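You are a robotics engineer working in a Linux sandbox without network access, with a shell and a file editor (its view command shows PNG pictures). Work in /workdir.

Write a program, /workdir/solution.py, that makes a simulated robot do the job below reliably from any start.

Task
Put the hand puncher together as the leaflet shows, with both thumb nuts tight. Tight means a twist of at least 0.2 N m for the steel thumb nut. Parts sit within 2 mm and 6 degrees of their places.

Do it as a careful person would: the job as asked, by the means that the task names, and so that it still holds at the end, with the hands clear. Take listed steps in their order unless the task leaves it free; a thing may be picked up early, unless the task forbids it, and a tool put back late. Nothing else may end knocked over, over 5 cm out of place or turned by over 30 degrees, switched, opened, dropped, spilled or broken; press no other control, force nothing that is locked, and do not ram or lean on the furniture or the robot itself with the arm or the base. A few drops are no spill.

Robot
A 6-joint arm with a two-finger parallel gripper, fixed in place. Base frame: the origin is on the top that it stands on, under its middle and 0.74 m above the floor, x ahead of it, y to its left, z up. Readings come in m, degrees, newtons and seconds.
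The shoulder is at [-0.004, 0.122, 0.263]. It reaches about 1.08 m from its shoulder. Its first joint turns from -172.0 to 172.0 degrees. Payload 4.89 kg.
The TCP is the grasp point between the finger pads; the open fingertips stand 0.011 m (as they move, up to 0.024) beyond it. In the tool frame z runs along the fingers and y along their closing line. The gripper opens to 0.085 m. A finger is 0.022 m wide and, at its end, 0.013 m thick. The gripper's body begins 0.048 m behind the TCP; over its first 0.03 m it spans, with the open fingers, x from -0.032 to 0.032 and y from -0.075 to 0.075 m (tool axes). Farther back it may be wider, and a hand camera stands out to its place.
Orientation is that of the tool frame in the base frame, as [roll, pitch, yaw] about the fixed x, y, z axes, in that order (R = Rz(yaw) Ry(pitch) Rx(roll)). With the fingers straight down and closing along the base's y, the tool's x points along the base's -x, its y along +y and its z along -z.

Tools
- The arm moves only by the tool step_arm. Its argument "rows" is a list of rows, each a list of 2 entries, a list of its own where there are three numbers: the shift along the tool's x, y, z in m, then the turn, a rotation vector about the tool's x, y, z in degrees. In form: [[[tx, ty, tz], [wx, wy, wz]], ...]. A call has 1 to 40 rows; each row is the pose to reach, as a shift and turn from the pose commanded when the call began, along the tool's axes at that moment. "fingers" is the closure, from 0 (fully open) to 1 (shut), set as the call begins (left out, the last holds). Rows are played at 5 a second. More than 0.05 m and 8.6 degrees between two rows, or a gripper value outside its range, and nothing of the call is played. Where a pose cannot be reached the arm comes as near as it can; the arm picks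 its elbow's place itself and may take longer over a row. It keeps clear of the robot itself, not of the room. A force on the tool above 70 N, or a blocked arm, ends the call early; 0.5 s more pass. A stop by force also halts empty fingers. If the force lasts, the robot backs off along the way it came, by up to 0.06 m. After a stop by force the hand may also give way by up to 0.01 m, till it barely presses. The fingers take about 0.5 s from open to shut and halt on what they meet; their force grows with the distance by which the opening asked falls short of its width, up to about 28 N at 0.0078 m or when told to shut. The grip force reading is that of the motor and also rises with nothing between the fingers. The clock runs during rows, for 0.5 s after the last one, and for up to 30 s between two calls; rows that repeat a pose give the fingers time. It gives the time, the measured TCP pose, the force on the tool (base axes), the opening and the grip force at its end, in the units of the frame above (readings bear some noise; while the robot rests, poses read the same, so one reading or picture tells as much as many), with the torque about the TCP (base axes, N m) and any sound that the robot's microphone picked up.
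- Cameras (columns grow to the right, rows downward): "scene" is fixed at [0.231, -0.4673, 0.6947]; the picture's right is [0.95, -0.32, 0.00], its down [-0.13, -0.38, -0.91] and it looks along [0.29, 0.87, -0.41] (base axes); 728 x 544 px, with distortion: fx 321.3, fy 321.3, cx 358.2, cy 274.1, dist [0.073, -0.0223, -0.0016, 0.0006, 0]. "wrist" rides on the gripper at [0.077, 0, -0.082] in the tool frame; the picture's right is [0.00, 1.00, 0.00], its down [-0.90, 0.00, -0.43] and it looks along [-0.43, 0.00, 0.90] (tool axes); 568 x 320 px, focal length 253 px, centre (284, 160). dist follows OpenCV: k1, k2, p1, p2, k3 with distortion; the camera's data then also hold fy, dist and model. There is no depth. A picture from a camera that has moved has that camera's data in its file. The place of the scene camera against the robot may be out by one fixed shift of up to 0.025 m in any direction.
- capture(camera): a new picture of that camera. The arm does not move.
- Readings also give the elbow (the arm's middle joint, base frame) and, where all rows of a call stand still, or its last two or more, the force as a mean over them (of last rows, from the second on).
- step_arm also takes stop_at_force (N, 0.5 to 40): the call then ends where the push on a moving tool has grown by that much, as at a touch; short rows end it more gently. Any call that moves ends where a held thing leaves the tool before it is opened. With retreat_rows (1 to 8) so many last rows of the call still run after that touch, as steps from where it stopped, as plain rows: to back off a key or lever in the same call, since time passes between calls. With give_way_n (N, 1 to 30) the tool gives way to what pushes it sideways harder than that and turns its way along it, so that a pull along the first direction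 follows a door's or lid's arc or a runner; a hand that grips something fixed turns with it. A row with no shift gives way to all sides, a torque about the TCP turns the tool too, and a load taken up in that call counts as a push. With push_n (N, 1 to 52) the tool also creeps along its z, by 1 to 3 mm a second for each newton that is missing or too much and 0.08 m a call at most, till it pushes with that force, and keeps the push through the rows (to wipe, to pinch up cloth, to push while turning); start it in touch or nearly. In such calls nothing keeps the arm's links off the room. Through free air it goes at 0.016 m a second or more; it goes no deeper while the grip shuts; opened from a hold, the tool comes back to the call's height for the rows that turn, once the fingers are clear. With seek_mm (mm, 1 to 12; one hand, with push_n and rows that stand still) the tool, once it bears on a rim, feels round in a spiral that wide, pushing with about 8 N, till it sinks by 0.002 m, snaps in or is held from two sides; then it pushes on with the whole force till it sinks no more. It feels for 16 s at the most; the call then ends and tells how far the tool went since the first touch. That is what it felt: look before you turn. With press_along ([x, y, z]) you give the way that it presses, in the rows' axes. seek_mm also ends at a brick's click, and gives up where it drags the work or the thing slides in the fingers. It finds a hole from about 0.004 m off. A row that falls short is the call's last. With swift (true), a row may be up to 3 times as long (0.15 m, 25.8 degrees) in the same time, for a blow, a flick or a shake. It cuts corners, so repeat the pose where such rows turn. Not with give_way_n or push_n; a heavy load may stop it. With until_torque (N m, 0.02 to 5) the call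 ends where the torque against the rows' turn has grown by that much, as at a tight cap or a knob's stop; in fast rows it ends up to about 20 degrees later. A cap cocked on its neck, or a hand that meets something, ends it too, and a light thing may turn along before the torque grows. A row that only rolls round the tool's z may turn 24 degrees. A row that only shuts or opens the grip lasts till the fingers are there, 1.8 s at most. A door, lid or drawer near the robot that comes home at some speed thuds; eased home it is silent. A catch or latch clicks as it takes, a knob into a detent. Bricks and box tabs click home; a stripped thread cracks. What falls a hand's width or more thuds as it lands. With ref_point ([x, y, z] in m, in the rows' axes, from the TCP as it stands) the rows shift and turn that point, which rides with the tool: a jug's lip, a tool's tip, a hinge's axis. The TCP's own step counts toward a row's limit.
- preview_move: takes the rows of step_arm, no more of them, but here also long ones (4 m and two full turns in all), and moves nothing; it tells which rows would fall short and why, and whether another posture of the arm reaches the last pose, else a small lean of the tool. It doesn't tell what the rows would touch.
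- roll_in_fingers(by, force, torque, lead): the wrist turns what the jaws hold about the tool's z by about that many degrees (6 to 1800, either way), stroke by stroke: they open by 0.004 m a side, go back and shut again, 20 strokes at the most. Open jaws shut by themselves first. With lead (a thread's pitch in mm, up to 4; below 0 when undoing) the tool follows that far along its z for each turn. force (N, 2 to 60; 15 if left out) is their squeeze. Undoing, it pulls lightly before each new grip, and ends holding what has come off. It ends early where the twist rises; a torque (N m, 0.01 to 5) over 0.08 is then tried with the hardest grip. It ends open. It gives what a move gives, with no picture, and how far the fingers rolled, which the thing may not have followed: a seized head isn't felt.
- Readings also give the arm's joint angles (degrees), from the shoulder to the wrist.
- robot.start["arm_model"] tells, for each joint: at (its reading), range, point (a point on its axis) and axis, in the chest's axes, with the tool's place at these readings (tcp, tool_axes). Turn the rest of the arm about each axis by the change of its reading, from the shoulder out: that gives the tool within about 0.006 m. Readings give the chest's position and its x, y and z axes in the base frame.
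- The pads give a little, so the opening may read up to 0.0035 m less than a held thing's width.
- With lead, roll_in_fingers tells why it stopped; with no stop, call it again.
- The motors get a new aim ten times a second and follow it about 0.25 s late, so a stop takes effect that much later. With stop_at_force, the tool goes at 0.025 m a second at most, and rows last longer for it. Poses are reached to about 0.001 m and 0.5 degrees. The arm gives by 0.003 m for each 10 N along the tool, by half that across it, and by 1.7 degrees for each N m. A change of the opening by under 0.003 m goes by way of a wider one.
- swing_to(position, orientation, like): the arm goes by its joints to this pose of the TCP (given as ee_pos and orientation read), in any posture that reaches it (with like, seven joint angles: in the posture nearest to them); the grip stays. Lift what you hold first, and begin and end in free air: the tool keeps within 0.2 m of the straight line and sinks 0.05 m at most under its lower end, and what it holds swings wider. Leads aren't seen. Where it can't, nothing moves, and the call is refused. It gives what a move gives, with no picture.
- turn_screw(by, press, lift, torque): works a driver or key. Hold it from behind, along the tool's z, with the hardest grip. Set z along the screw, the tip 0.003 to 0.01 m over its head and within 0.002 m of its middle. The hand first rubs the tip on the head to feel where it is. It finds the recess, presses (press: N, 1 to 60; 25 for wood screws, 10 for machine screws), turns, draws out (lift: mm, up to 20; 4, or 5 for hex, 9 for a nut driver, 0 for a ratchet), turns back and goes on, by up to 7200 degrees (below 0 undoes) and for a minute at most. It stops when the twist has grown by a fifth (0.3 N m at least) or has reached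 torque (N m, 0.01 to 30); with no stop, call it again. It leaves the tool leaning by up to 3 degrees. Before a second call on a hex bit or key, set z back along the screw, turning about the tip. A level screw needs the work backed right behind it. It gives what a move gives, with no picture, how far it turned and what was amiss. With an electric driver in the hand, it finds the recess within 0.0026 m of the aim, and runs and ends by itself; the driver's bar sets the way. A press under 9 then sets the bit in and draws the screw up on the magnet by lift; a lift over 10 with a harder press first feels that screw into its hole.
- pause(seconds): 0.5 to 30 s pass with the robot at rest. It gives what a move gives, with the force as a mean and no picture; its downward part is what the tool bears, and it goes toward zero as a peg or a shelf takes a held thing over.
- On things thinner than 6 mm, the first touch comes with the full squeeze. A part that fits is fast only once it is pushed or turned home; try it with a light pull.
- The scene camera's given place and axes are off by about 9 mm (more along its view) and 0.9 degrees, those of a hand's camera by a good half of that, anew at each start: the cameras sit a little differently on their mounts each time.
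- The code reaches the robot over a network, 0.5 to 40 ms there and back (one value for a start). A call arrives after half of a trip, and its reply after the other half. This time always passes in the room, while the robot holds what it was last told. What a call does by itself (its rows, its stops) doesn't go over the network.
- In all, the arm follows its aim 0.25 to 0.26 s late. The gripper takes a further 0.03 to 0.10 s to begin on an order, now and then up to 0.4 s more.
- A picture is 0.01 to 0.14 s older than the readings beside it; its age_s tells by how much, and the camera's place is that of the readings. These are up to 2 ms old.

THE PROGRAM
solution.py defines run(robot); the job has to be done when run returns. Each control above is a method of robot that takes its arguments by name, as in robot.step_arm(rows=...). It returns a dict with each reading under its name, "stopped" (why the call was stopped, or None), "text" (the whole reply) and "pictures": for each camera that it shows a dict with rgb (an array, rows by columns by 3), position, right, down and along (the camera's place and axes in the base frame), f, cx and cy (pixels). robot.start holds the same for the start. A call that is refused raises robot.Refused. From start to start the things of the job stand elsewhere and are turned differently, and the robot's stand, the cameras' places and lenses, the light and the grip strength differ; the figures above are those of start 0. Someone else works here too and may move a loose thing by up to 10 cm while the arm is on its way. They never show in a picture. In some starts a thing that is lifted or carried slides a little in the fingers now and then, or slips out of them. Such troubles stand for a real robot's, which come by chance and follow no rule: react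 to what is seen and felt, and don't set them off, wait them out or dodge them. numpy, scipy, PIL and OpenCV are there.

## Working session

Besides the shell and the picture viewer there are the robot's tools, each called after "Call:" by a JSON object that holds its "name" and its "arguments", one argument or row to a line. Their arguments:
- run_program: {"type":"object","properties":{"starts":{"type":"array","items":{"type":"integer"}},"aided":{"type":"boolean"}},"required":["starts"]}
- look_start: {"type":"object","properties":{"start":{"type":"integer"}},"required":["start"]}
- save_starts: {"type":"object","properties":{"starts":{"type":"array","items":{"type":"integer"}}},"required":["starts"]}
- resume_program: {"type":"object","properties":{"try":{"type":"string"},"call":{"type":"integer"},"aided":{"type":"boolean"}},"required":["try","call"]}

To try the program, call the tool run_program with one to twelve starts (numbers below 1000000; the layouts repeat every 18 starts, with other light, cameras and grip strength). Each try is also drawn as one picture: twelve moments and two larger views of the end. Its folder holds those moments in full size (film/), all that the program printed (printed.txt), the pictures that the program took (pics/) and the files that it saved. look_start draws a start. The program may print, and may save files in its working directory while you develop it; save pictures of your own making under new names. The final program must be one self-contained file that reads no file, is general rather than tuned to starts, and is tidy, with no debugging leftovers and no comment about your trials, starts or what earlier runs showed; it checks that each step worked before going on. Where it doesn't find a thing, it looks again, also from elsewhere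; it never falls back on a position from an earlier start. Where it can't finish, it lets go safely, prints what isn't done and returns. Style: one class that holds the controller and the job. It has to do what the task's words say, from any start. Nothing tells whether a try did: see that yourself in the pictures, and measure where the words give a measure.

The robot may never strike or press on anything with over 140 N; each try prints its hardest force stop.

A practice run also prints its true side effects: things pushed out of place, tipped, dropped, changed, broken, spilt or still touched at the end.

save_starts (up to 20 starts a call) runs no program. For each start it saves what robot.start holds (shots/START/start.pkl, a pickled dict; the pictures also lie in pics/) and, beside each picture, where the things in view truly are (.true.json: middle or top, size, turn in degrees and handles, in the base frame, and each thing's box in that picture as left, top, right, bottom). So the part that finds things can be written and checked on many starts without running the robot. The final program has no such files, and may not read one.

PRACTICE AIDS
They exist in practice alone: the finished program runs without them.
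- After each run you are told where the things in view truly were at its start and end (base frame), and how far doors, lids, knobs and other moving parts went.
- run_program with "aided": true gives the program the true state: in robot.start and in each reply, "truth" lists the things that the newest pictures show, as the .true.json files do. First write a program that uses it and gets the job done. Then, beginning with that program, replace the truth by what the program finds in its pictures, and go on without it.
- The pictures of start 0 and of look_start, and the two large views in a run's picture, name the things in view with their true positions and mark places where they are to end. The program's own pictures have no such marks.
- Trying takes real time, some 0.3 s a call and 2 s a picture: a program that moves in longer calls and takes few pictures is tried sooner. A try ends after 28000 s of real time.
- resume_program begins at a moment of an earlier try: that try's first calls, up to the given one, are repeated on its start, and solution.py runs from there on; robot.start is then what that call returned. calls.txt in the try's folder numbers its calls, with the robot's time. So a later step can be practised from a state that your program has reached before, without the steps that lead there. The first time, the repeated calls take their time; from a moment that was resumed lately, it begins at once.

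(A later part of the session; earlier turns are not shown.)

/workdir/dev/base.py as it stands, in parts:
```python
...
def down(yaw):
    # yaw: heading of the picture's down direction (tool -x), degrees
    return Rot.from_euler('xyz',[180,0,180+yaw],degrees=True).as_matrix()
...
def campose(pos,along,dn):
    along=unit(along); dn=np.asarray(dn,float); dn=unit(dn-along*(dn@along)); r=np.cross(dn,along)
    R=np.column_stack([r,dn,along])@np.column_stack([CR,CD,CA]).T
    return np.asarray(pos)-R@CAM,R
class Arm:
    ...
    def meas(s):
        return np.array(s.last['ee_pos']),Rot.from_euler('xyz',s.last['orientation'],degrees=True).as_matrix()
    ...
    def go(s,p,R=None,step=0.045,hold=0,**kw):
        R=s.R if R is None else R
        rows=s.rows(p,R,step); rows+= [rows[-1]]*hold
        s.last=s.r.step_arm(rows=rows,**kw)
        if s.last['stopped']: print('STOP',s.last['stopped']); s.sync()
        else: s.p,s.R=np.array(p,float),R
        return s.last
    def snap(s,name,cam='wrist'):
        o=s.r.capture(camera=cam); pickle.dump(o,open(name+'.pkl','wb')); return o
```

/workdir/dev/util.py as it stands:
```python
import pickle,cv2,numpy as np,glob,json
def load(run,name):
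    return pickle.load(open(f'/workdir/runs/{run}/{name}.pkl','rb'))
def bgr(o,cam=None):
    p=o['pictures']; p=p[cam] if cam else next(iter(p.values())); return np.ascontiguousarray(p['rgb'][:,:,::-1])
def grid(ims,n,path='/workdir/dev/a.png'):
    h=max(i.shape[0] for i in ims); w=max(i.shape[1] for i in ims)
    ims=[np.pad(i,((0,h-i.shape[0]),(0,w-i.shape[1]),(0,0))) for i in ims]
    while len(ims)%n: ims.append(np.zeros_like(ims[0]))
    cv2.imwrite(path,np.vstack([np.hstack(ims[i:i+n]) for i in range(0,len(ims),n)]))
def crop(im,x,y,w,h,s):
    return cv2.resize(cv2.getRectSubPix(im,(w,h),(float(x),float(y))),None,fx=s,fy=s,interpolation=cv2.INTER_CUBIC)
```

View /workdir/dev/a.png

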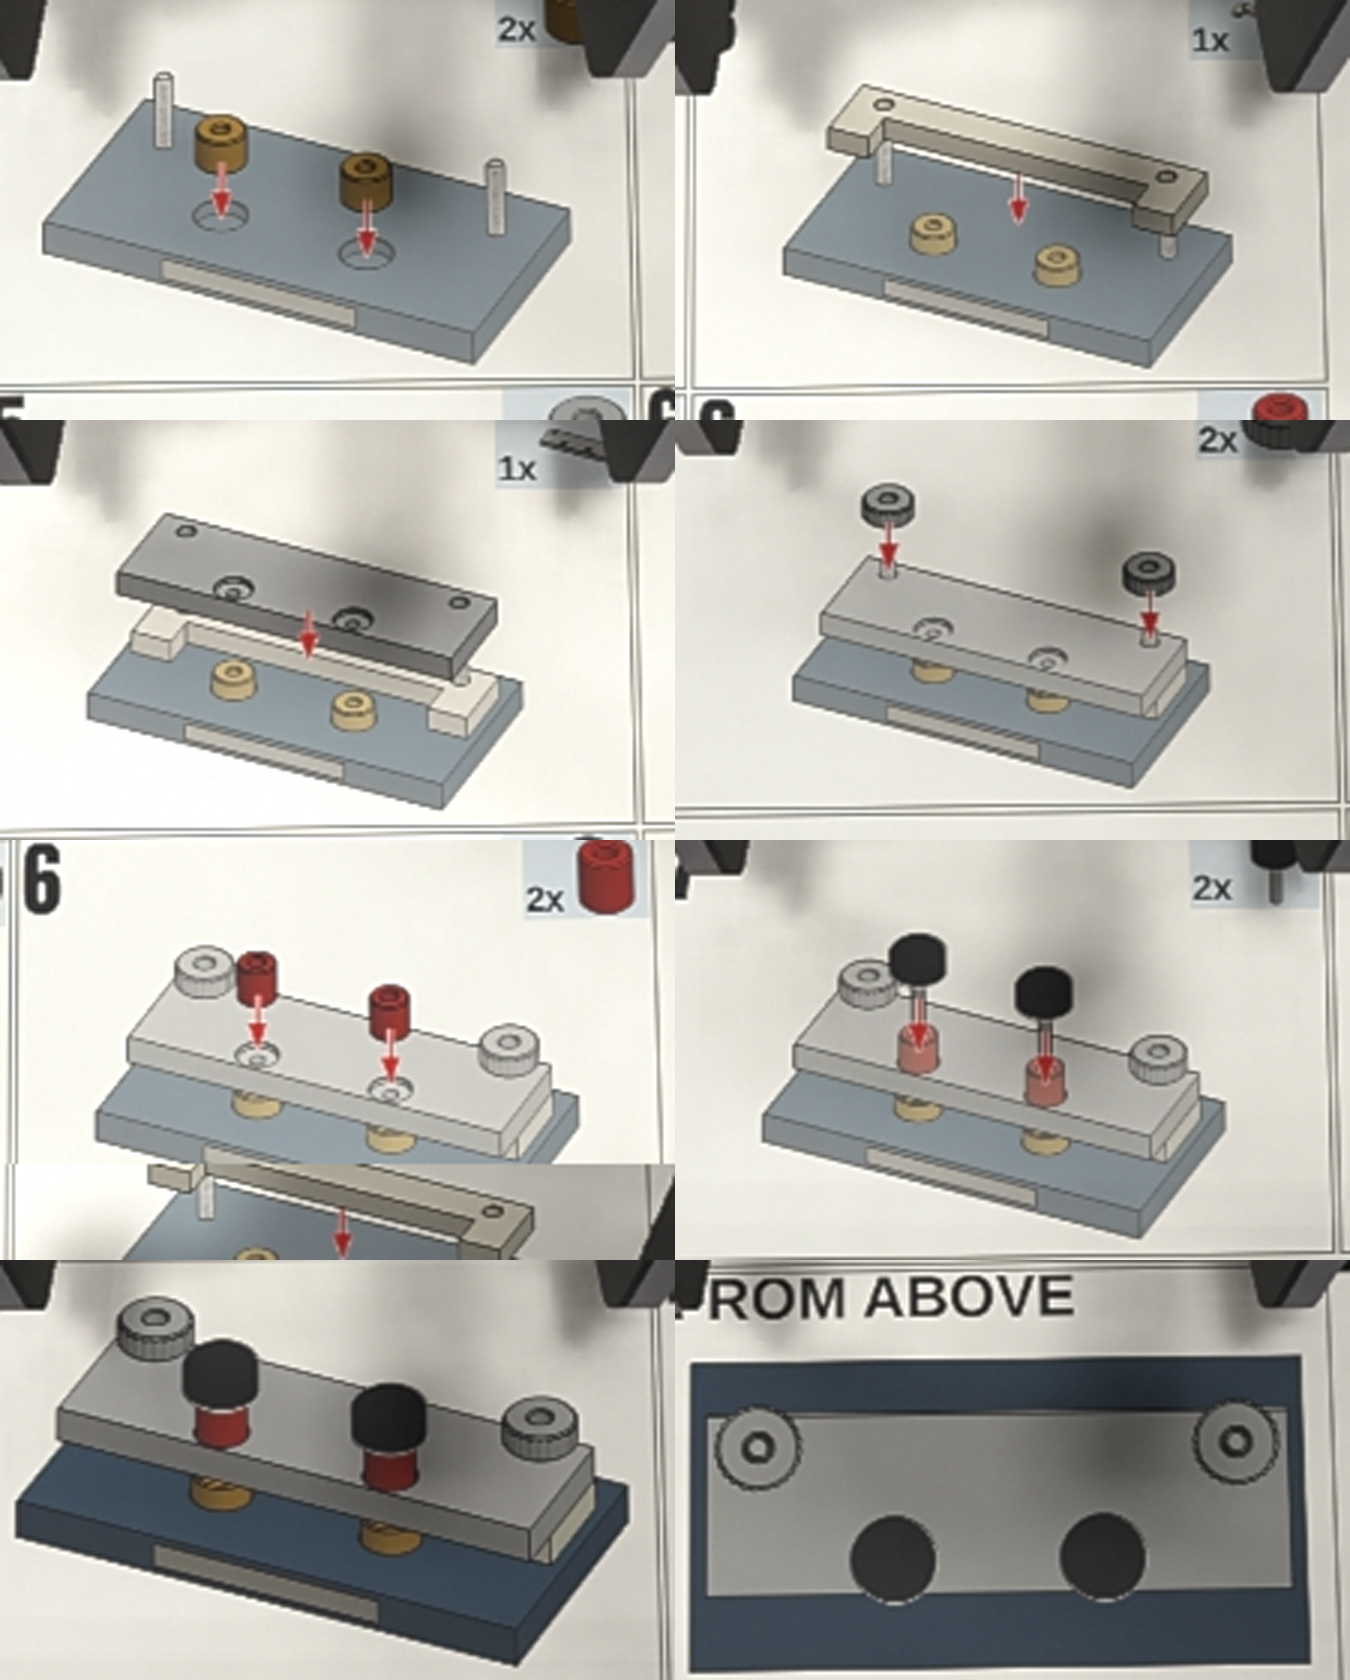

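View /workdir/dev/b.png

```text
The path /workdir/dev/b.png does not exist. Please provide a valid path.
```

View /workdir/dev/c.png

```text
The path /workdir/dev/c.png does not exist. Please provide a valid path.
```

```bash
cd /workdir/dev; python3 -c "
from util import *
r='003_start17'
o=load(r,'hand0'); print(o.keys(), o['text']); o=load(r,'base0'); print({k:v for k,v in o['pictures']['wrist'].items() if k!='rgb'})
ims=[]
for k in range(6):
    o=load(r,'hand%d'%k); p=o['pictures']['scene']; d=np.array([0.5,0.4,0.3])+[0,0,0.08]-p['position']
    ims.append(crop(bgr(o),p['cx']+p['f']*(d@p['right'])/(d@p['along']),p['cy']+p['f']*(d@p['down'])/(d@p['along']),300,320,1.3))
grid(ims,3)
grid([bgr(load(r,n)) for n in ['base0','base2','base3','base5','bar0','bar1','strip0','fing7']],2,'b.png')
grid([crop(bgr(load(r,n+str(k))),284,160,110,110,3) for k in range(3) for n in ['die','nut','pin','spring'] ],4,'c.png')
"
```

```text
dict_keys(['stopped', 'text', 'taken', 'truth', 'pictures']) taken
{'position': array([0.5638, 0.1638, 0.1916]), 'right': array([ 0.6418, -0.767 , -0.0033]), 'down': array([-0.6926, -0.5813,  0.4271]), 'along': array([-0.3294, -0.2718, -0.9042]), 'f': 252.8, 'cx': 284.0, 'cy': 160.0, 'age_s': 0.079}
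```

View /workdir/dev/a.png

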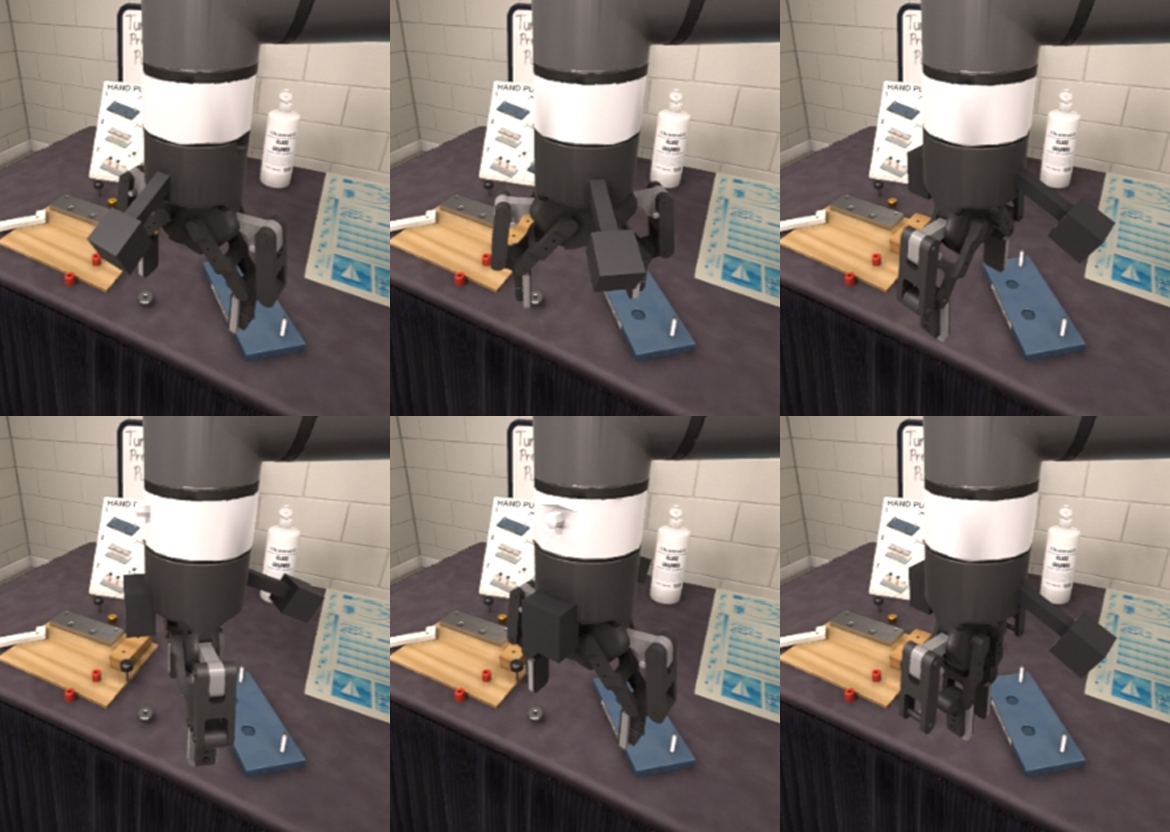

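View /workdir/dev/b.png

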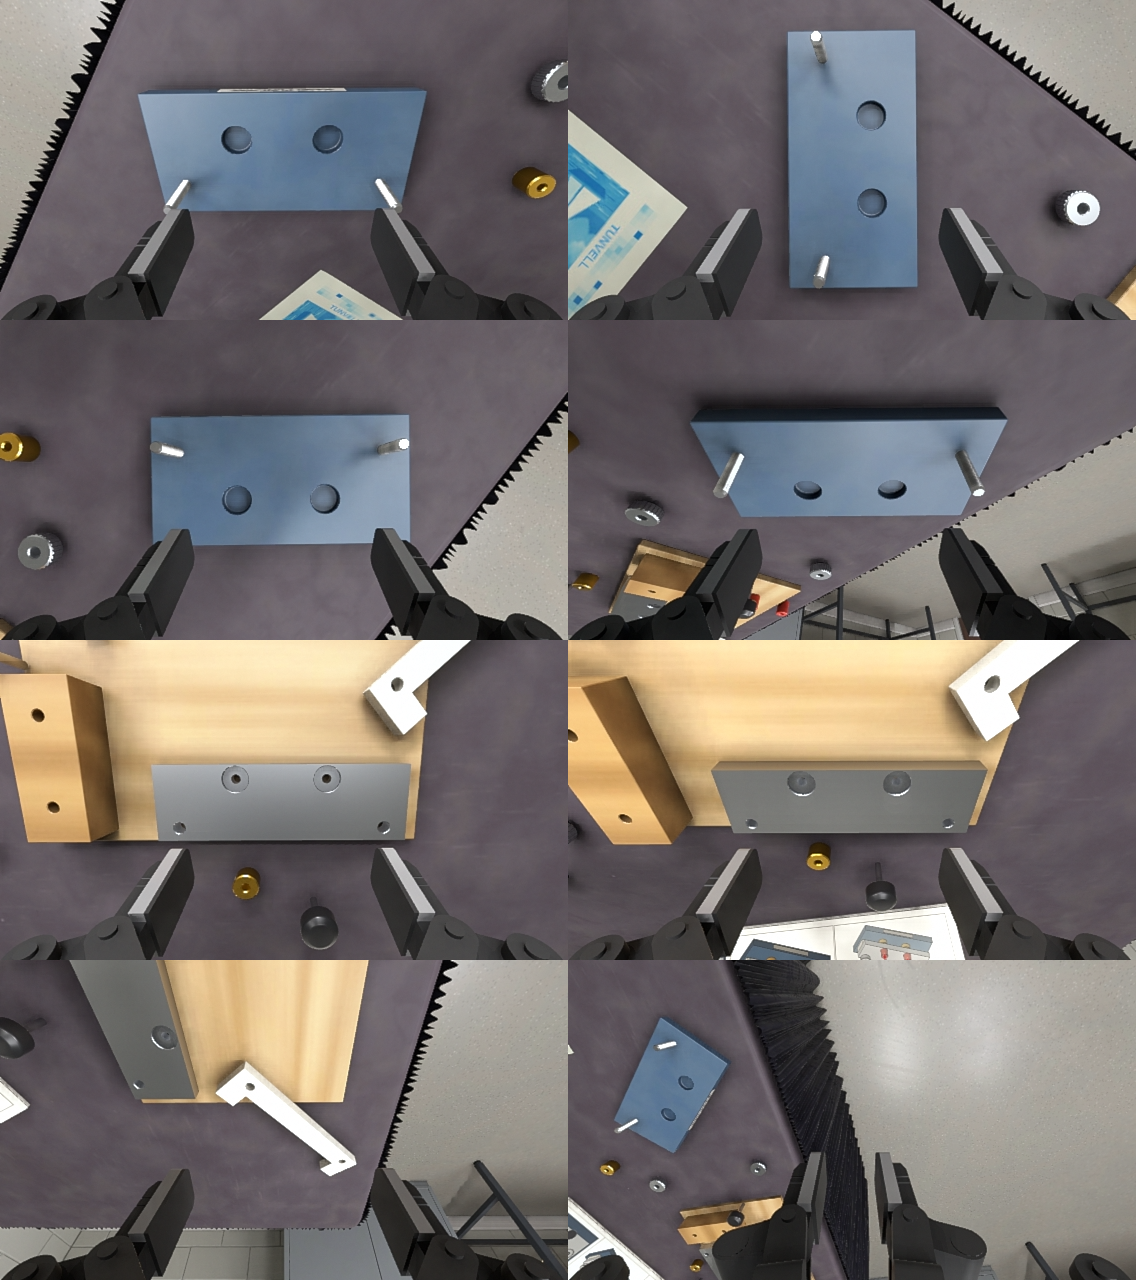

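View /workdir/dev/c.png

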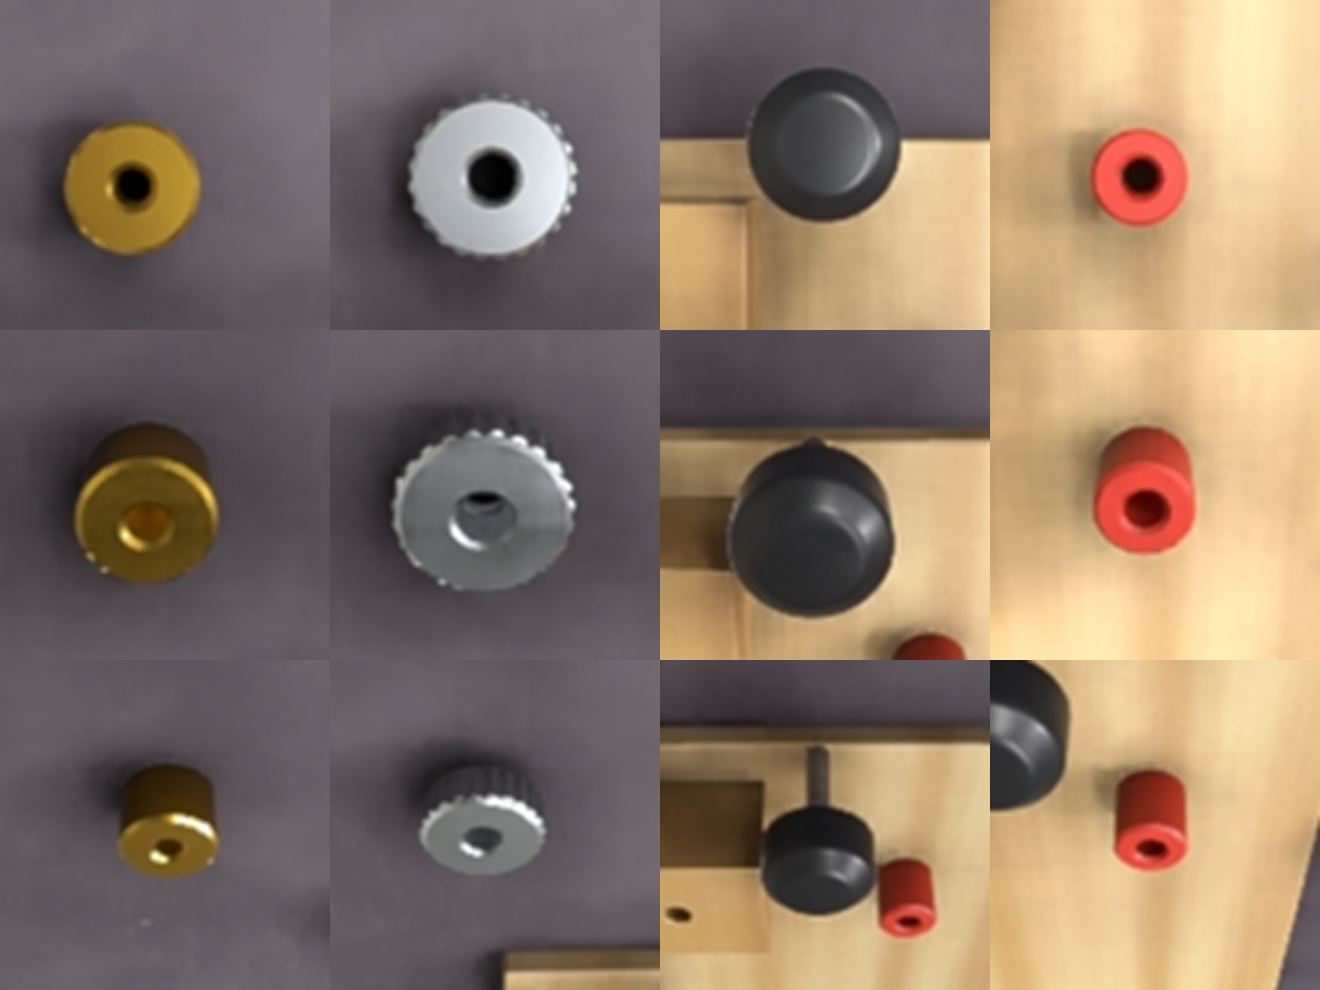

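```bash
cd /workdir/dev; cat > meas.py <<'EOF'
from util import *
from scipy.optimize import least_squares
from scipy.spatial.transform import Rotation as Rot
np.set_printoptions(precision=3, suppress=True, linewidth=160)
r='003_start17'
def view(n):
    p=load(r,n)['pictures']['wrist']
    R=np.column_stack([p['right'],p['down'],p['along']]); R=Rot.from_matrix(R).as_matrix()
    return dict(n=n,im=p['rgb'].astype(np.float32),R=R,p=np.array(p['position'])*1000,f=p['f'])
def proj(v,P,c):
    R=v['R']@Rot.from_rotvec(c[3:6],degrees=True).as_matrix(); p=v['p']+v['R']@c[:3]
    q=(P-p)@R; xy=q[:,:2]/q[:,2:]; xy=xy*(1+c[7]*0.01*(xy**2).sum(1,keepdims=True))
    return xy*(v['f']+c[6])+[283.5,159.5]
def line(a,b,n=None):
    a,b=np.array(a,float),np.array(b,float); n=n or 16; t=np.linspace(.06,.94,n)[:,None]; return a+(b-a)*t,np.tile((b-a)/np.linalg.norm(b-a),(n,1))
def circ(c,r,n=20):
    t=np.arange(n)*2*np.pi/n; return np.array(c)+r*np.c_[np.cos(t),np.sin(t),0*t],np.c_[-np.sin(t),np.cos(t),0*t]
def poly(pts,z): return [line([*pts[i],z],[*pts[(i+1)%len(pts)],z]) for i in range(len(pts))]
def sil(c,r,z0,z1,cam):
    d=cam[:2]-np.array(c); L=np.linalg.norm(d); a=np.arctan2(d[1],d[0]); b=np.arccos(min(r/L,1))
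    return [line([c[0]+r*np.cos(a+s*b),c[1]+r*np.sin(a+s*b),z0],[c[0]+r*np.cos(a+s*b),c[1]+r*np.sin(a+s*b),z1],8) for s in(1,-1)]
P0=dict(c0=0,c1=0,c2=0,c3=0,c4=0,c5=0,df=0,k1=0,bx=501,by=112,bw=130,H=16,px=34,py=-15,pr=11.7,sx=83,sy=22,sr=4,
  gx=930,gy=39,gw=180,gh=23,gW=29,hx=83,hy=19,hr=4.7,qx=34,qy=-18,qr=10.3,L=100,W=50,gL=95)
def model(q,v,c):
    if v['n'].startswith('base'):
        R=Rot.from_euler('z',q['bw'],degrees=True).as_matrix(); o=np.array([q['bx'],q['by'],0]); cam=(v['p']+v['R']@c[:3]-o)@R
        L,W=q['L'],q['W']; E=poly([(-L,-W),(L,-W),(L,W),(-L,W)],q['H'])
        for s in(1,-1): E+=[circ([s*q['px'],q['py'],q['H']],q['pr'])]+sil([s*q['sx'],q['sy']],q['sr'],22,50,cam)+[circ([s*q['sx'],q['sy'],54],3.3,8)]
    else:
        R=Rot.from_euler('z',q['gw'],degrees=True).as_matrix(); o=np.array([q['gx'],q['gy'],0])
        L,W=q['gL'],q['gW']; E=poly([(-L,-W),(L,-W),(L,W),(-L,W)],q['gh'])
        for s in(1,-1): E+=[circ([s*q['hx'],q['hy'],q['gh']],q['hr'],12),circ([s*q['qx'],q['qy'],q['gh']],q['qr'])]
    return np.vstack([e[0] for e in E])@R.T+o,np.vstack([e[1] for e in E])@R.T
V=[view('base%d'%k) for k in range(7)]+[view('bar%d'%k) for k in range(4)]
K=list(P0); x=np.array([P0[k] for k in K],float); x0=x.copy()
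sig=np.array([{'df':1e-3,'k1':1e-3,'L':1e-3,'W':1e-3,'gh':.3}.get(k,30) for k in K])
import sys
for a in sys.argv[1:]: sig[K.index(a)]=30
for it,rng in enumerate([14,12,9,7,5,4,3,2.5,2,1.5,1.5]):
    q=dict(zip(K,x)); M=[]
    for v in V:
        P,T=model(q,v,x[:8]); u=proj(v,P,x[:8]); t=proj(v,P+T*.1,x[:8])-u; t/=np.linalg.norm(t,axis=1,keepdims=True); n=np.c_[-t[:,1],t[:,0]]
        s=np.arange(-rng-1,rng+1.01,.25); g=(u[:,None]+n[:,None]*s[:,None]).astype(np.float32)
        pr=cv2.remap(cv2.GaussianBlur(v['im'],(0,0),.7),g,None,cv2.INTER_CUBIC); e=np.linalg.norm(pr[:,4:]-pr[:,:-4],axis=2); s=s[2:-2]
        k=(np.minimum(e,1e3)**.5*np.exp(-.5*(s/rng)**2*(0.3 if rng<3 else 1))).argmax(1); w=(e[np.arange(len(k)),k]>5)&(k>0)&(k<len(s)-1)&(u[:,0]>3)&(u[:,0]<564)&(u[:,1]>3)&(u[:,1]<316)
        w&=~((u[:,1]>205)&(abs(u[:,0]-280)>85))
        M.append((u+n*s[k][:,None],n,w))
    def res(x):
        q=dict(zip(K,x)); return np.concatenate([((proj(v,model(q,v,x[:8])[0],x[:8])-m[0])*m[1]).sum(1)*m[2] for v,m in zip(V,M)]+[(x-x0)/(sig if it>3 else np.where(np.isin(K,['c0','c1','c2','c3','c4','c5','bx','by','bw','gx','gy','gw']),sig,1e-2))])
    x=least_squares(res,x,loss='cauchy',f_scale=rng/4,x_scale=np.minimum(sig,1),max_nfev=15).x
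q=dict(zip(K,x)); print({k:round(float(v),2) for k,v in q.items()})
ims=[]
for v,m in zip(V,M):
    u=proj(v,model(q,v,x[:8])[0],x[:8]); e=((u-m[0])*m[1]).sum(1)[m[2]]; n=m[1][m[2]]; g=abs(e)<1.5
    print(v['n'],len(e),np.median(abs(e)).round(2),'shift',np.linalg.lstsq(n[g],e[g],rcond=None)[0])
    im=cv2.resize(v['im'][:,:,::-1].astype(np.uint8),None,fx=2,fy=2,interpolation=cv2.INTER_CUBIC)
    for a in u: cv2.circle(im,tuple(((a*2+.5)*16).astype(int)),16,(0,0,255),-1,cv2.LINE_AA,4)
    ims.append(im[40:600,230:900])
grid([ims[i] for i in (3,5,7,9)],2)
np.save('cal17.npy',x[:8])
EOF
python3 meas.py; python3 meas.py df k1 | head -1
```

```text
{'c0': 1.35, 'c1': -0.75, 'c2': -3.53, 'c3': -0.2, 'c4': -0.15, 'c5': 0.2, 'df': -0.0, 'k1': 0.0, 'bx': 501.17, 'by': 112.45, 'bw': 130.26, 'H': 16.73, 'px': 34.17, 'py': -14.9, 'pr': 11.53, 'sx': 81.85, 'sy': 20.47, 'sr': 0.01, 'gx': 929.93, 'gy': 38.59, 'gw': 179.94, 'gh': 21.97, 'gW': 29.25, 'hx': 78.47, 'hy': 18.85, 'hr': 4.46, 'qx': 34.08, 'qy': -18.53, 'qr': 10.1, 'L': 100.0, 'W': 50.0, 'gL': 95.76}
base0 123 0.25 shift [0.057 0.222]
base1 141 0.25 shift [-0.069  0.112]
base2 139 0.25 shift [-0.004 -0.14 ]
base3 131 0.24 shift [-0.018  0.145]
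base4 131 0.24 shift [0.003 0.126]
base5 129 0.25 shift [ 0.169 -0.25 ]
base6 145 0.27 shift [-0.184  0.114]
bar0 128 0.24 shift [-0.121 -0.11 ]
bar1 128 0.23 shift [-0.066  0.181]
bar2 127 0.23 shift [0.038 0.184]
bar3 114 0.25 shift [-0.131 -0.208]
{'c0': 1.51, 'c1': -0.38, 'c2': -4.31, 'c3': -0.11, 'c4': -0.2, 'c5': 0.23, 'df': -0.43, 'k1': 2.1, 'bx': 501.17, 'by': 112.45, 'bw': 130.24, 'H': 16.8, 'px': 34.32, 'py': -14.98, 'pr': 11.56, 'sx': 81.92, 'sy': 20.47, 'sr': 0.0, 'gx': 929.95, 'gy': 38.59, 'gw': 179.88, 'gh': 22.11, 'gW': 29.33, 'hx': 78.56, 'hy': 18.89, 'hr': 4.5, 'qx': 34.2, 'qy': -18.56, 'qr': 10.14, 'L': 100.0, 'W': 50.0, 'gL': 95.74}
```

View /workdir/dev/a.png

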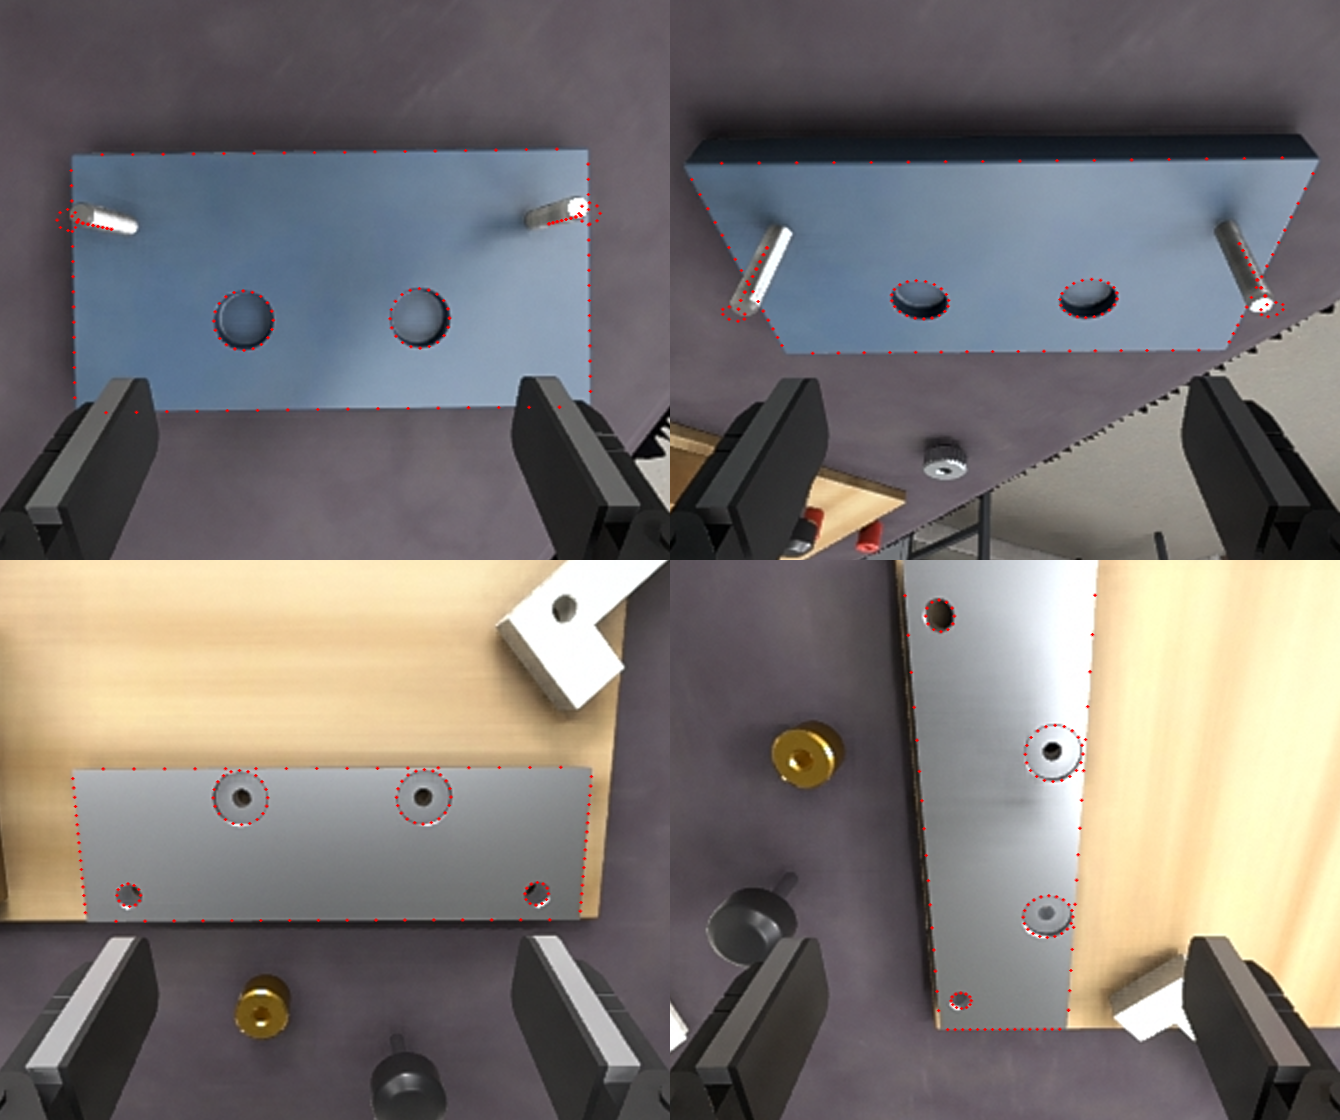

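```bash
cd /workdir/dev; sed -i 's/sx=83,sy=22/sx=78,sy=22/; s/hx=83/hx=78/; s/H=16,/H=17,/' meas.py; python3 meas.py df k1 | head -1;  python3 meas.py  k1 L W| head -1; sed -i "s/'gh':.3/'gh':.001/" meas.py; python3 meas.py df k1 L W| head -12; cd ..
cat dev/base.py > solution.py; cat >> solution.py <<'EOF'
def run(robot):
    a=Arm(robot)
    def err(tag):
        p,R=a.meas(); print(tag,a.last['time_s'],((p-a.p)*1000).round(1),Rot.from_matrix(R@a.R.T).as_rotvec(degrees=True).round(2),a.last['ft_force'],a.last['wrist_torque'],a.last['opening'],a.last['grip_force'])
    def view(name,c,dist,az,el):
        d=np.array([np.cos(np.radians(az))*np.sin(np.radians(el)),np.sin(np.radians(az))*np.sin(np.radians(el)),-np.cos(np.radians(el))])
        h=np.array([np.cos(np.radians(az)),np.sin(np.radians(az)),0])
        p,R=campose(np.array(c)-d*dist,d,h)
        a.go(p,R,hold=2); a.snap(name)
    a.go([0.65,0.15,0.2],down(0))
    for k,(az,el) in enumerate([(0,0),(0,45),(90,0),(90,45),(165,45),(-90,45)]): view('ldie%d'%k,[0.717,0.19,0.011],0.14 if el==0 else 0.16,az,el)
    a.go([0.75,0.1,0.15],down(0)); err('far')
    for k in range(3):
        a.go(a.p,hold=2); err('same')
    for d in ([1,0,0],[1,0,0],[-1,0,0],[-1,0,0],[.3,0,0],[.3,0,0],[0,.5,0],[0,.5,0],[0,-.5,0],[0,-3,0],[0,0,-1],[0,0,-10],[0,0,-10],[0,0,-10],[0,0,10]):
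        a.go(a.p+np.array(d)/1000); err(str(d))
    for t in ([0.6,0.1,0.12],[0.8,0.0,0.15],[0.6,0.1,0.12],[0.8,0.0,0.15]):
        a.go(t); err('long'); a.go(a.p+[0,0,-0.02],step=0.01); err(' down')
    # weigh the bar
    a.go([0.93,0.039,0.08],down(0),fingers=0.1); err('over'); a.go(a.p,hold=3); err('tare')
    a.go([0.93,0.039,0.0],stop_at_force=5); err('touch')
    print(a.last['text'])
    a.go(a.p,hold=2); err('after')
    a.go(a.p+[0,0,0.004]); err('up');a.snap('barA')
    a.go(a.p,fingers=1.0,hold=3); err('grip');a.snap('barB')
    a.go(a.p+[0,0,0.04],step=0.01); err('lift'); a.go(a.p,hold=4); err('weigh'); a.snap('barC')
    a.go(a.p+[0,0,-0.05],stop_at_force=5); err('down')
    a.go(a.p,fingers=0.1,hold=3); err('open'); a.go(a.p+[0,0,0.1]); err('up')
    for f in (0.1,0.4,0.7,0.97):
        a.go([0.68,0.08,0.035],down(0),fingers=f,hold=2); a.go([0.68,0.08,0.0],stop_at_force=3); err('tip %g'%f); print(a.meas()[0]); a.go(a.p+[0,0,0.0002],hold=3); err('  rest');print(a.meas()[0])
        a.go([0.68,0.08,0.035]); 
EOF
```

```text
{'c0': 1.89, 'c1': -0.14, 'c2': -3.75, 'c3': -0.06, 'c4': -0.29, 'c5': 0.23, 'df': -1.4, 'k1': 2.14, 'bx': 501.22, 'by': 112.44, 'bw': 130.13, 'H': 16.97, 'px': 34.35, 'py': -14.96, 'pr': 11.55, 'sx': 78.17, 'sy': 22.7, 'sr': 3.69, 'gx': 929.96, 'gy': 38.6, 'gw': 179.85, 'gh': 22.28, 'gW': 29.33, 'hx': 78.61, 'hy': 18.85, 'hr': 4.46, 'qx': 34.2, 'qy': -18.67, 'qr': 10.08, 'L': 100.0, 'W': 50.0, 'gL': 95.71}
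{'c0': 1.77, 'c1': -0.47, 'c2': -5.36, 'c3': -0.15, 'c4': -0.25, 'c5': 0.2, 'df': -0.0, 'k1': 0.88, 'bx': 501.21, 'by': 112.46, 'bw': 130.17, 'H': 16.87, 'px': 34.47, 'py': -15.01, 'pr': 11.62, 'sx': 78.81, 'sy': 22.81, 'sr': 3.8, 'gx': 929.94, 'gy': 38.59, 'gw': 179.9, 'gh': 22.21, 'gW': 29.46, 'hx': 79.03, 'hy': 18.95, 'hr': 4.49, 'qx': 34.35, 'qy': -18.75, 'qr': 10.14, 'L': 100.69, 'W': 50.21, 'gL': 96.35}
{'c0': 1.68, 'c1': 0.45, 'c2': 0.85, 'c3': 0.07, 'c4': -0.25, 'c5': 0.29, 'df': -4.86, 'k1': -0.09, 'bx': 501.23, 'by': 112.43, 'bw': 130.16, 'H': 17.36, 'px': 33.97, 'py': -14.78, 'pr': 11.44, 'sx': 77.1, 'sy': 21.67, 'sr': 2.65, 'gx': 929.98, 'gy': 38.64, 'gw': 179.81, 'gh': 23.0, 'gW': 29.0, 'hx': 77.76, 'hy': 18.75, 'hr': 4.47, 'qx': 33.77, 'qy': -18.23, 'qr': 10.01, 'L': 99.41, 'W': 49.49, 'gL': 94.83}
base0 129 0.22 shift [0.081 0.072]
base1 152 0.25 shift [0.014 0.094]
base2 147 0.25 shift [ 0.074 -0.142]
base3 141 0.23 shift [-0.195 -0.038]
base4 133 0.24 shift [-0.01   0.073]
base5 147 0.24 shift [ 0.173 -0.082]
base6 148 0.25 shift [0.07  0.001]
bar0 128 0.25 shift [-0.087 -0.238]
bar1 128 0.25 shift [-0.086  0.449]
bar2 127 0.24 shift [0.045 0.219]
bar3 112 0.23 shift [-0.18  -0.098]
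```

Call:
{"name": "run_program", "arguments": {
  "starts": [14]
}}

```text
start 14: the program ran to its end; ended at 76 s after 70 calls; force stops 2, the hardest at 78 N; side effects: none; picture: runs/004_start14/film.png
truly, at the start (base frame, m): hand punch base middle [0.545, 0.132, 0.027], turned -155.0 degrees; stop strip middle [1.061, 0.194, 0.014], turned 166.0 degrees; guide bar middle [0.93, 0.039, 0.016], turned 180.0 degrees; punch die middle [0.717, 0.19, 0.011], turned -92.0 degrees; rubber spring middle [1.078, 0.03, 0.01], turned -34.0 degrees; punch pin middle [0.842, -0.029, 0.024], turned 173.0 degrees; punch die middle [0.763, -0.017, 0.009], turned -5.0 degrees; rubber spring middle [0.597, 0.014, 0.01], turned -158.0 degrees; punch pin middle [0.639, 0.015, 0.024], turned -92.0 degrees; steel thumb nut middle [0.891, 0.225, 0.009], turned -97.0 degrees; steel thumb nut middle [0.813, 0.173, 0.017], turned -55.0 degrees
truly, at the end (base frame, m): hand punch base middle [0.545, 0.132, 0.027], turned -155.0 degrees; stop strip middle [1.113, 0.177, 0.014], turned 171.0 degrees; guide bar middle [0.974, 0.012, 0.016], turned -176.0 degrees; punch die middle [0.629, 0.22, 0.011], turned 33.0 degrees; rubber spring middle [1.107, 0.027, 0.01], turned -15.0 degrees; punch pin middle [0.853, -0.053, 0.015], turned 169.0 degrees; punch die middle [0.763, -0.017, 0.009], turned -5.0 degrees; rubber spring middle [0.597, 0.014, 0.01], turned -158.0 degrees; punch pin middle [0.639, 0.015, 0.024], turned -92.0 degrees; steel thumb nut middle [0.916, 0.225, 0.008], turned 50.0 degrees; steel thumb nut middle [0.859, 0.139, 0.017], turned -51.0 degrees; punch parts board middle [0.942, 0.08, 0.021], turned -176.0 degrees; leaflet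 middle [0.781, -0.181, 0.133], turned -178.0 degrees
0.02, -0.16]
opening: 0.0785
grip_force: 10.4
joint angles: [9.4, 56.8, 0.0, 67.8, 103.7, 92.7, -170.1]
elbow: [0.409, 0.0644, 0.4968]
joints allow a turn about the tool's z of: [340.0, 0.0]
chest position: [-0.0, 0.0001, 0.263]
chest axes: [[1.0, 0.0, 0.0002], [0.0, 1.0, 0.0001], [-0.0002, -0.0001, 1.0]]
stops so far: 2, the hardest at 78 N
stopped in row 1: the force on the tool changed by as much as was asked; the commanded pose now lies on the row's line, as far along as the tool got
after 44.9 [-0.2 -0.5 -0.4] [ 0.28 -0.21 -0.  ] [-2.1, 10.5, 6.8] [-0.39, -0.05, -0.06] 0.0795 9.5
up 45.6 [-0.1 -0.2 -4.2] [ 0.09 -0.1   0.07] [0.8, 11.6, -1.3] [-0.49, -0.03, -0.06] 0.0791 7.5
grip 47.4 [ 0.8  4.3 -1.3] [-0.57 -0.39  0.4 ] [2.5, 23.7, 3.1] [-0.84, -0.11, -0.05] 0.0701 34.1
STOP stopped in row 4: the held thing left the tool; the commanded pose is now the measured one
lift 48.7 [0. 0. 0.] [0. 0. 0.] [-5.5, 40.9, 11.6] [0.55, 0.01, 0.54] 0.0288 35.6
weigh 50.2 [0.1 0.  0. ] [0.19 0.2  0.03] [-4.3, 40.5, 10.7] [0.61, 0.1, 0.17] 0.0288 35.8
STOP stopped in row 1: the force on the tool changed by as much as was asked; the commanded pose now lies on the row's line, as far along as the tool got
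down 51.2 [0. 0. 0.] [0. 0. 0.] [-0.9, 16.7, 3.1] [-0.11, 0.02, 0.08] 0.0168 35.5
open 54.1 [ 0.6 -0.4  0.5] [0. 0. 0.] [0.0, 0.9, 0.6] [0.01, -0.01, 0.01] 0.0764 0.0
up 55.2 [-1.5 -3.8 -1. ] [-0.28 -0.    0.  ] [-0.1, -0.1, -1.1] [0.0, 0.0, 0.02] 0.0764 0.0
tip 0.1 57.9 [ 21.4 171.9  88.5] [ -30.03   -5.64 -171.4 ] [-0.9, 0.4, 0.3] [0.04, -0.02, -0.03] 0.0764 0.1
[0.7014 0.2519 0.0885]
  rest 59.2 [ 21.9 172.2  88.8] [ -30.03   -5.64 -171.4 ] [0.2, -0.5, -0.5] [-0.02, 0.02, 0.01] 0.0764 0.1
[0.7019 0.2522 0.089 ]
tip 0.4 63.1 [ 20.8 170.2  91.1] [ -30.03   -5.64 -171.4 ] [1.1, 0.0, 0.5] [0.0, 0.03, 0.0] 0.0513 0.1
[0.7008 0.2502 0.0911]
  rest 64.5 [ 21.4 170.9  89.4] [ -30.03   -5.64 -171.4 ] [-0.2, -0.2, 0.6] [0.0, -0.01, 0.03] 0.0513 0.0
[0.7014 0.2509 0.0896]
tip 0.7 68.4 [ 20.5 169.3  87.8] [ -29.88   -5.64 -171.43] [1.1, 0.3, -0.3] [-0.02, 0.0, 0.0] 0.0254 0.1
[0.7005 0.2493 0.0878]
  rest 69.7 [ 21.2 170.2  87.8] [ -29.88   -5.64 -171.43] [0.4, 0.1, 0.1] [0.02, 0.03, -0.02] 0.0254 0.1
[0.7012 0.2502 0.088 ]
tip 0.97 73.7 [ 25.5 171.1  89.1] [ -29.88   -5.64 -171.43] [-0.1, 0.3, -0.3] [0.02, 0.0, 0.0] 0.0028 0.2
[0.7055 0.2511 0.0891]
  rest 75.0 [ 24.7 170.3  89.2] [ -29.88   -5.64 -171.43] [1.0, -0.2, -0.2] [-0.02, -0.02, 0.01] 0.0028 0.1
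[0.7047 0.2503 0.0894]
```

```bash
cd /workdir/dev; head -12 ../runs/004_start14/printed.txt | cut -c1-220; python3 -c "
from util import *
r='004_start14'
grid([crop(bgr(load(r,'ldie%d'%k)),284,160,90,90,4) for k in range(6)],3,'c.png')
"
```

```text
far 16.8 [-21.8  90.6 -76.4] [ 30.55   0.46 176.86] [0.4, -0.5, -0.1] [0.01, 0.02, 0.04] 0.0852 0.1
same 17.9 [-21.8  90.6 -76.3] [ 30.55   0.46 176.86] [0.1, -0.2, -0.3] [-0.01, 0.01, 0.0] 0.0852 0.1
same 19.0 [-21.8  90.6 -76.3] [ 30.55   0.46 176.86] [-0.3, 0.1, 0.1] [0.06, 0.04, -0.01] 0.0852 0.1
same 20.1 [-21.8  90.6 -76.3] [ 30.55   0.46 176.86] [-0.7, -0.3, 0.3] [-0.01, 0.0, -0.01] 0.0852 0.1
[1, 0, 0] 20.9 [-24.3  90.5 -76.5] [ 30.55   0.46 176.86] [-0.1, -0.3, 0.3] [-0.01, -0.02, 0.02] 0.0852 0.1
[1, 0, 0] 21.6 [-25.9  91.3 -76.6] [ 30.55   0.46 176.86] [-1.1, -0.1, -0.5] [-0.01, -0.02, 0.01] 0.0852 0.1
[-1, 0, 0] 22.3 [-24.3  90.7 -76.7] [ 30.55   0.46 176.86] [0.0, 0.0, 0.0] [0.01, 0.0, -0.01] 0.0852 0.1
[-1, 0, 0] 23.0 [-22.6  90.1 -75.4] [ 30.55   0.46 176.86] [0.1, 0.2, 0.3] [-0.01, 0.0, -0.02] 0.0852 0.1
[0.3, 0, 0] 23.7 [-23.1  91.4 -75.7] [ 30.55   0.46 176.86] [0.0, 0.0, 0.1] [0.0, 0.03, 0.0] 0.0852 0.0
[0.3, 0, 0] 24.5 [-23.4  91.4 -75.6] [ 30.55   0.46 176.86] [0.5, -0.9, -0.7] [-0.01, 0.01, 0.01] 0.0852 0.1
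[0, 0.5, 0] 25.2 [-23.4  90.9 -75.6] [ 30.55   0.46 176.86] [-0.3, -0.9, 0.6] [0.0, 0.03, -0.02] 0.0852 0.1
[0, 0.5, 0] 25.9 [-24.2  89.7 -75.5] [ 30.55   0.46 176.86] [0.6, 0.0, 1.3] [0.02, -0.05, -0.03] 0.0852 0.1
```

View /workdir/dev/c.png

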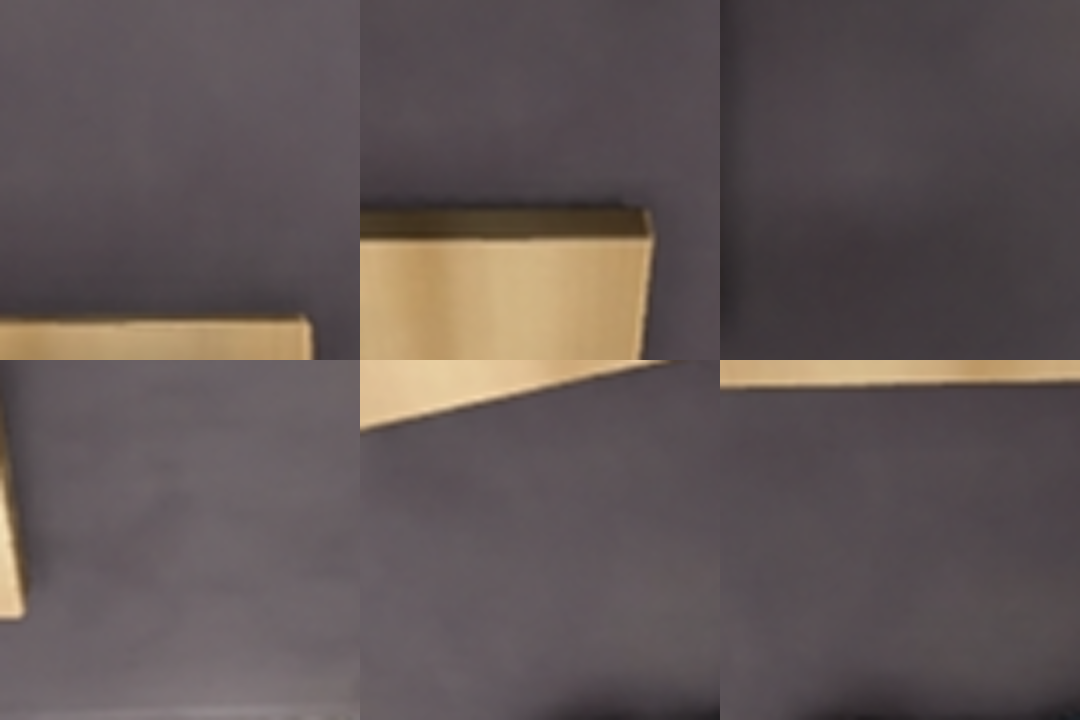

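```bash
cd /workdir/dev; python3 -c "
from util import *
r='004_start14'
grid([bgr(load(r,'ldie%d'%k)) for k in (0,2,3,4)],2,'c.png')
"; head -5 ../runs/004_start14/calls.txt; tail -3 ../runs/004_start14/calls.txt; sed -n 13,26p ../runs/004_start14/printed.txt | cut -c1-100
```

```text
1 2.1 s step_arm
2 4.0 s step_arm
3 4.1 s capture
4 6.2 s step_arm
5 6.2 s capture
68 73.7 s step_arm
69 75.0 s step_arm
70 75.8 s step_arm
[0, -0.5, 0] 26.6 [-24.3  90.2 -75.6] [ 30.55   0.46 176.86] [1.1, -0.2, -0.2] [-0.06, 0.02, 0.01] 0
[0, -3, 0] 27.4 [-24.3  95.7 -75.8] [ 30.54   0.43 176.76] [0.3, -0.6, -0.5] [-0.01, -0.04, -0.01] 0
[0, 0, -1] 28.1 [-24.5  95.9 -75.8] [ 30.55   0.46 176.86] [0.4, -0.4, 0.4] [0.03, 0.01, -0.02] 0.08
[0, 0, -10] 28.8 [-28.1  95.8 -74.8] [ 30.55   0.46 176.86] [0.2, 0.0, -0.2] [-0.04, 0.03, 0.0] 0.08
[0, 0, -10] 29.5 [-31.6  97.2 -73.9] [ 30.54   0.43 176.76] [-0.5, -0.3, -0.2] [0.0, 0.0, 0.02] 0.08
[0, 0, -10] 30.2 [-34.7  96.6 -73.6] [ 30.55   0.46 176.86] [-0.1, 1.4, -0.5] [0.0, -0.01, -0.02] 0.
[0, 0, 10] 30.9 [-31.1  96.5 -73.9] [ 30.55   0.46 176.86] [-0.8, -0.4, 0.6] [-0.01, -0.02, 0.0] 0.0
long 32.3 [ 261.2   91.2 -102.8] [ 28.94   4.88 176.16] [-10.7, -0.3, 44.2] [-1.22, -0.24, -0.06] 0.
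STOP stopped in row 3: the force on the tool passed its limit at 78 N (the readings are from after t
 down 33.5 [0. 0. 0.] [0. 0. 0.] [-1.0, -0.4, 9.0] [-0.42, -0.03, -0.04] 0.0861 1.2
long 34.4 [  43.8  145.4 -103.1] [ 0.   0.1 -1. ] [0.3, 2.7, 0.7] [0.0, 0.03, -0.02] 0.0849 0.0
 down 35.4 [  44.6  145.6 -101.5] [-0.37  0.22 -1.08] [0.5, 1.5, 1.0] [-0.06, -0.01, 0.0] 0.0851 0.0
long 37.0 [  46.7  148.3 -103. ] [-0.19  0.11 -1.04] [1.0, -0.9, 0.1] [0.01, -0.01, 0.01] 0.0851 0.1
 down 38.1 [ 47.3 147.8 -91.8] [-2.21 -0.07 -1.92] [-9.9, -4.2, 27.4] [-1.26, -0.02, -0.5] 0.0854 2.
```

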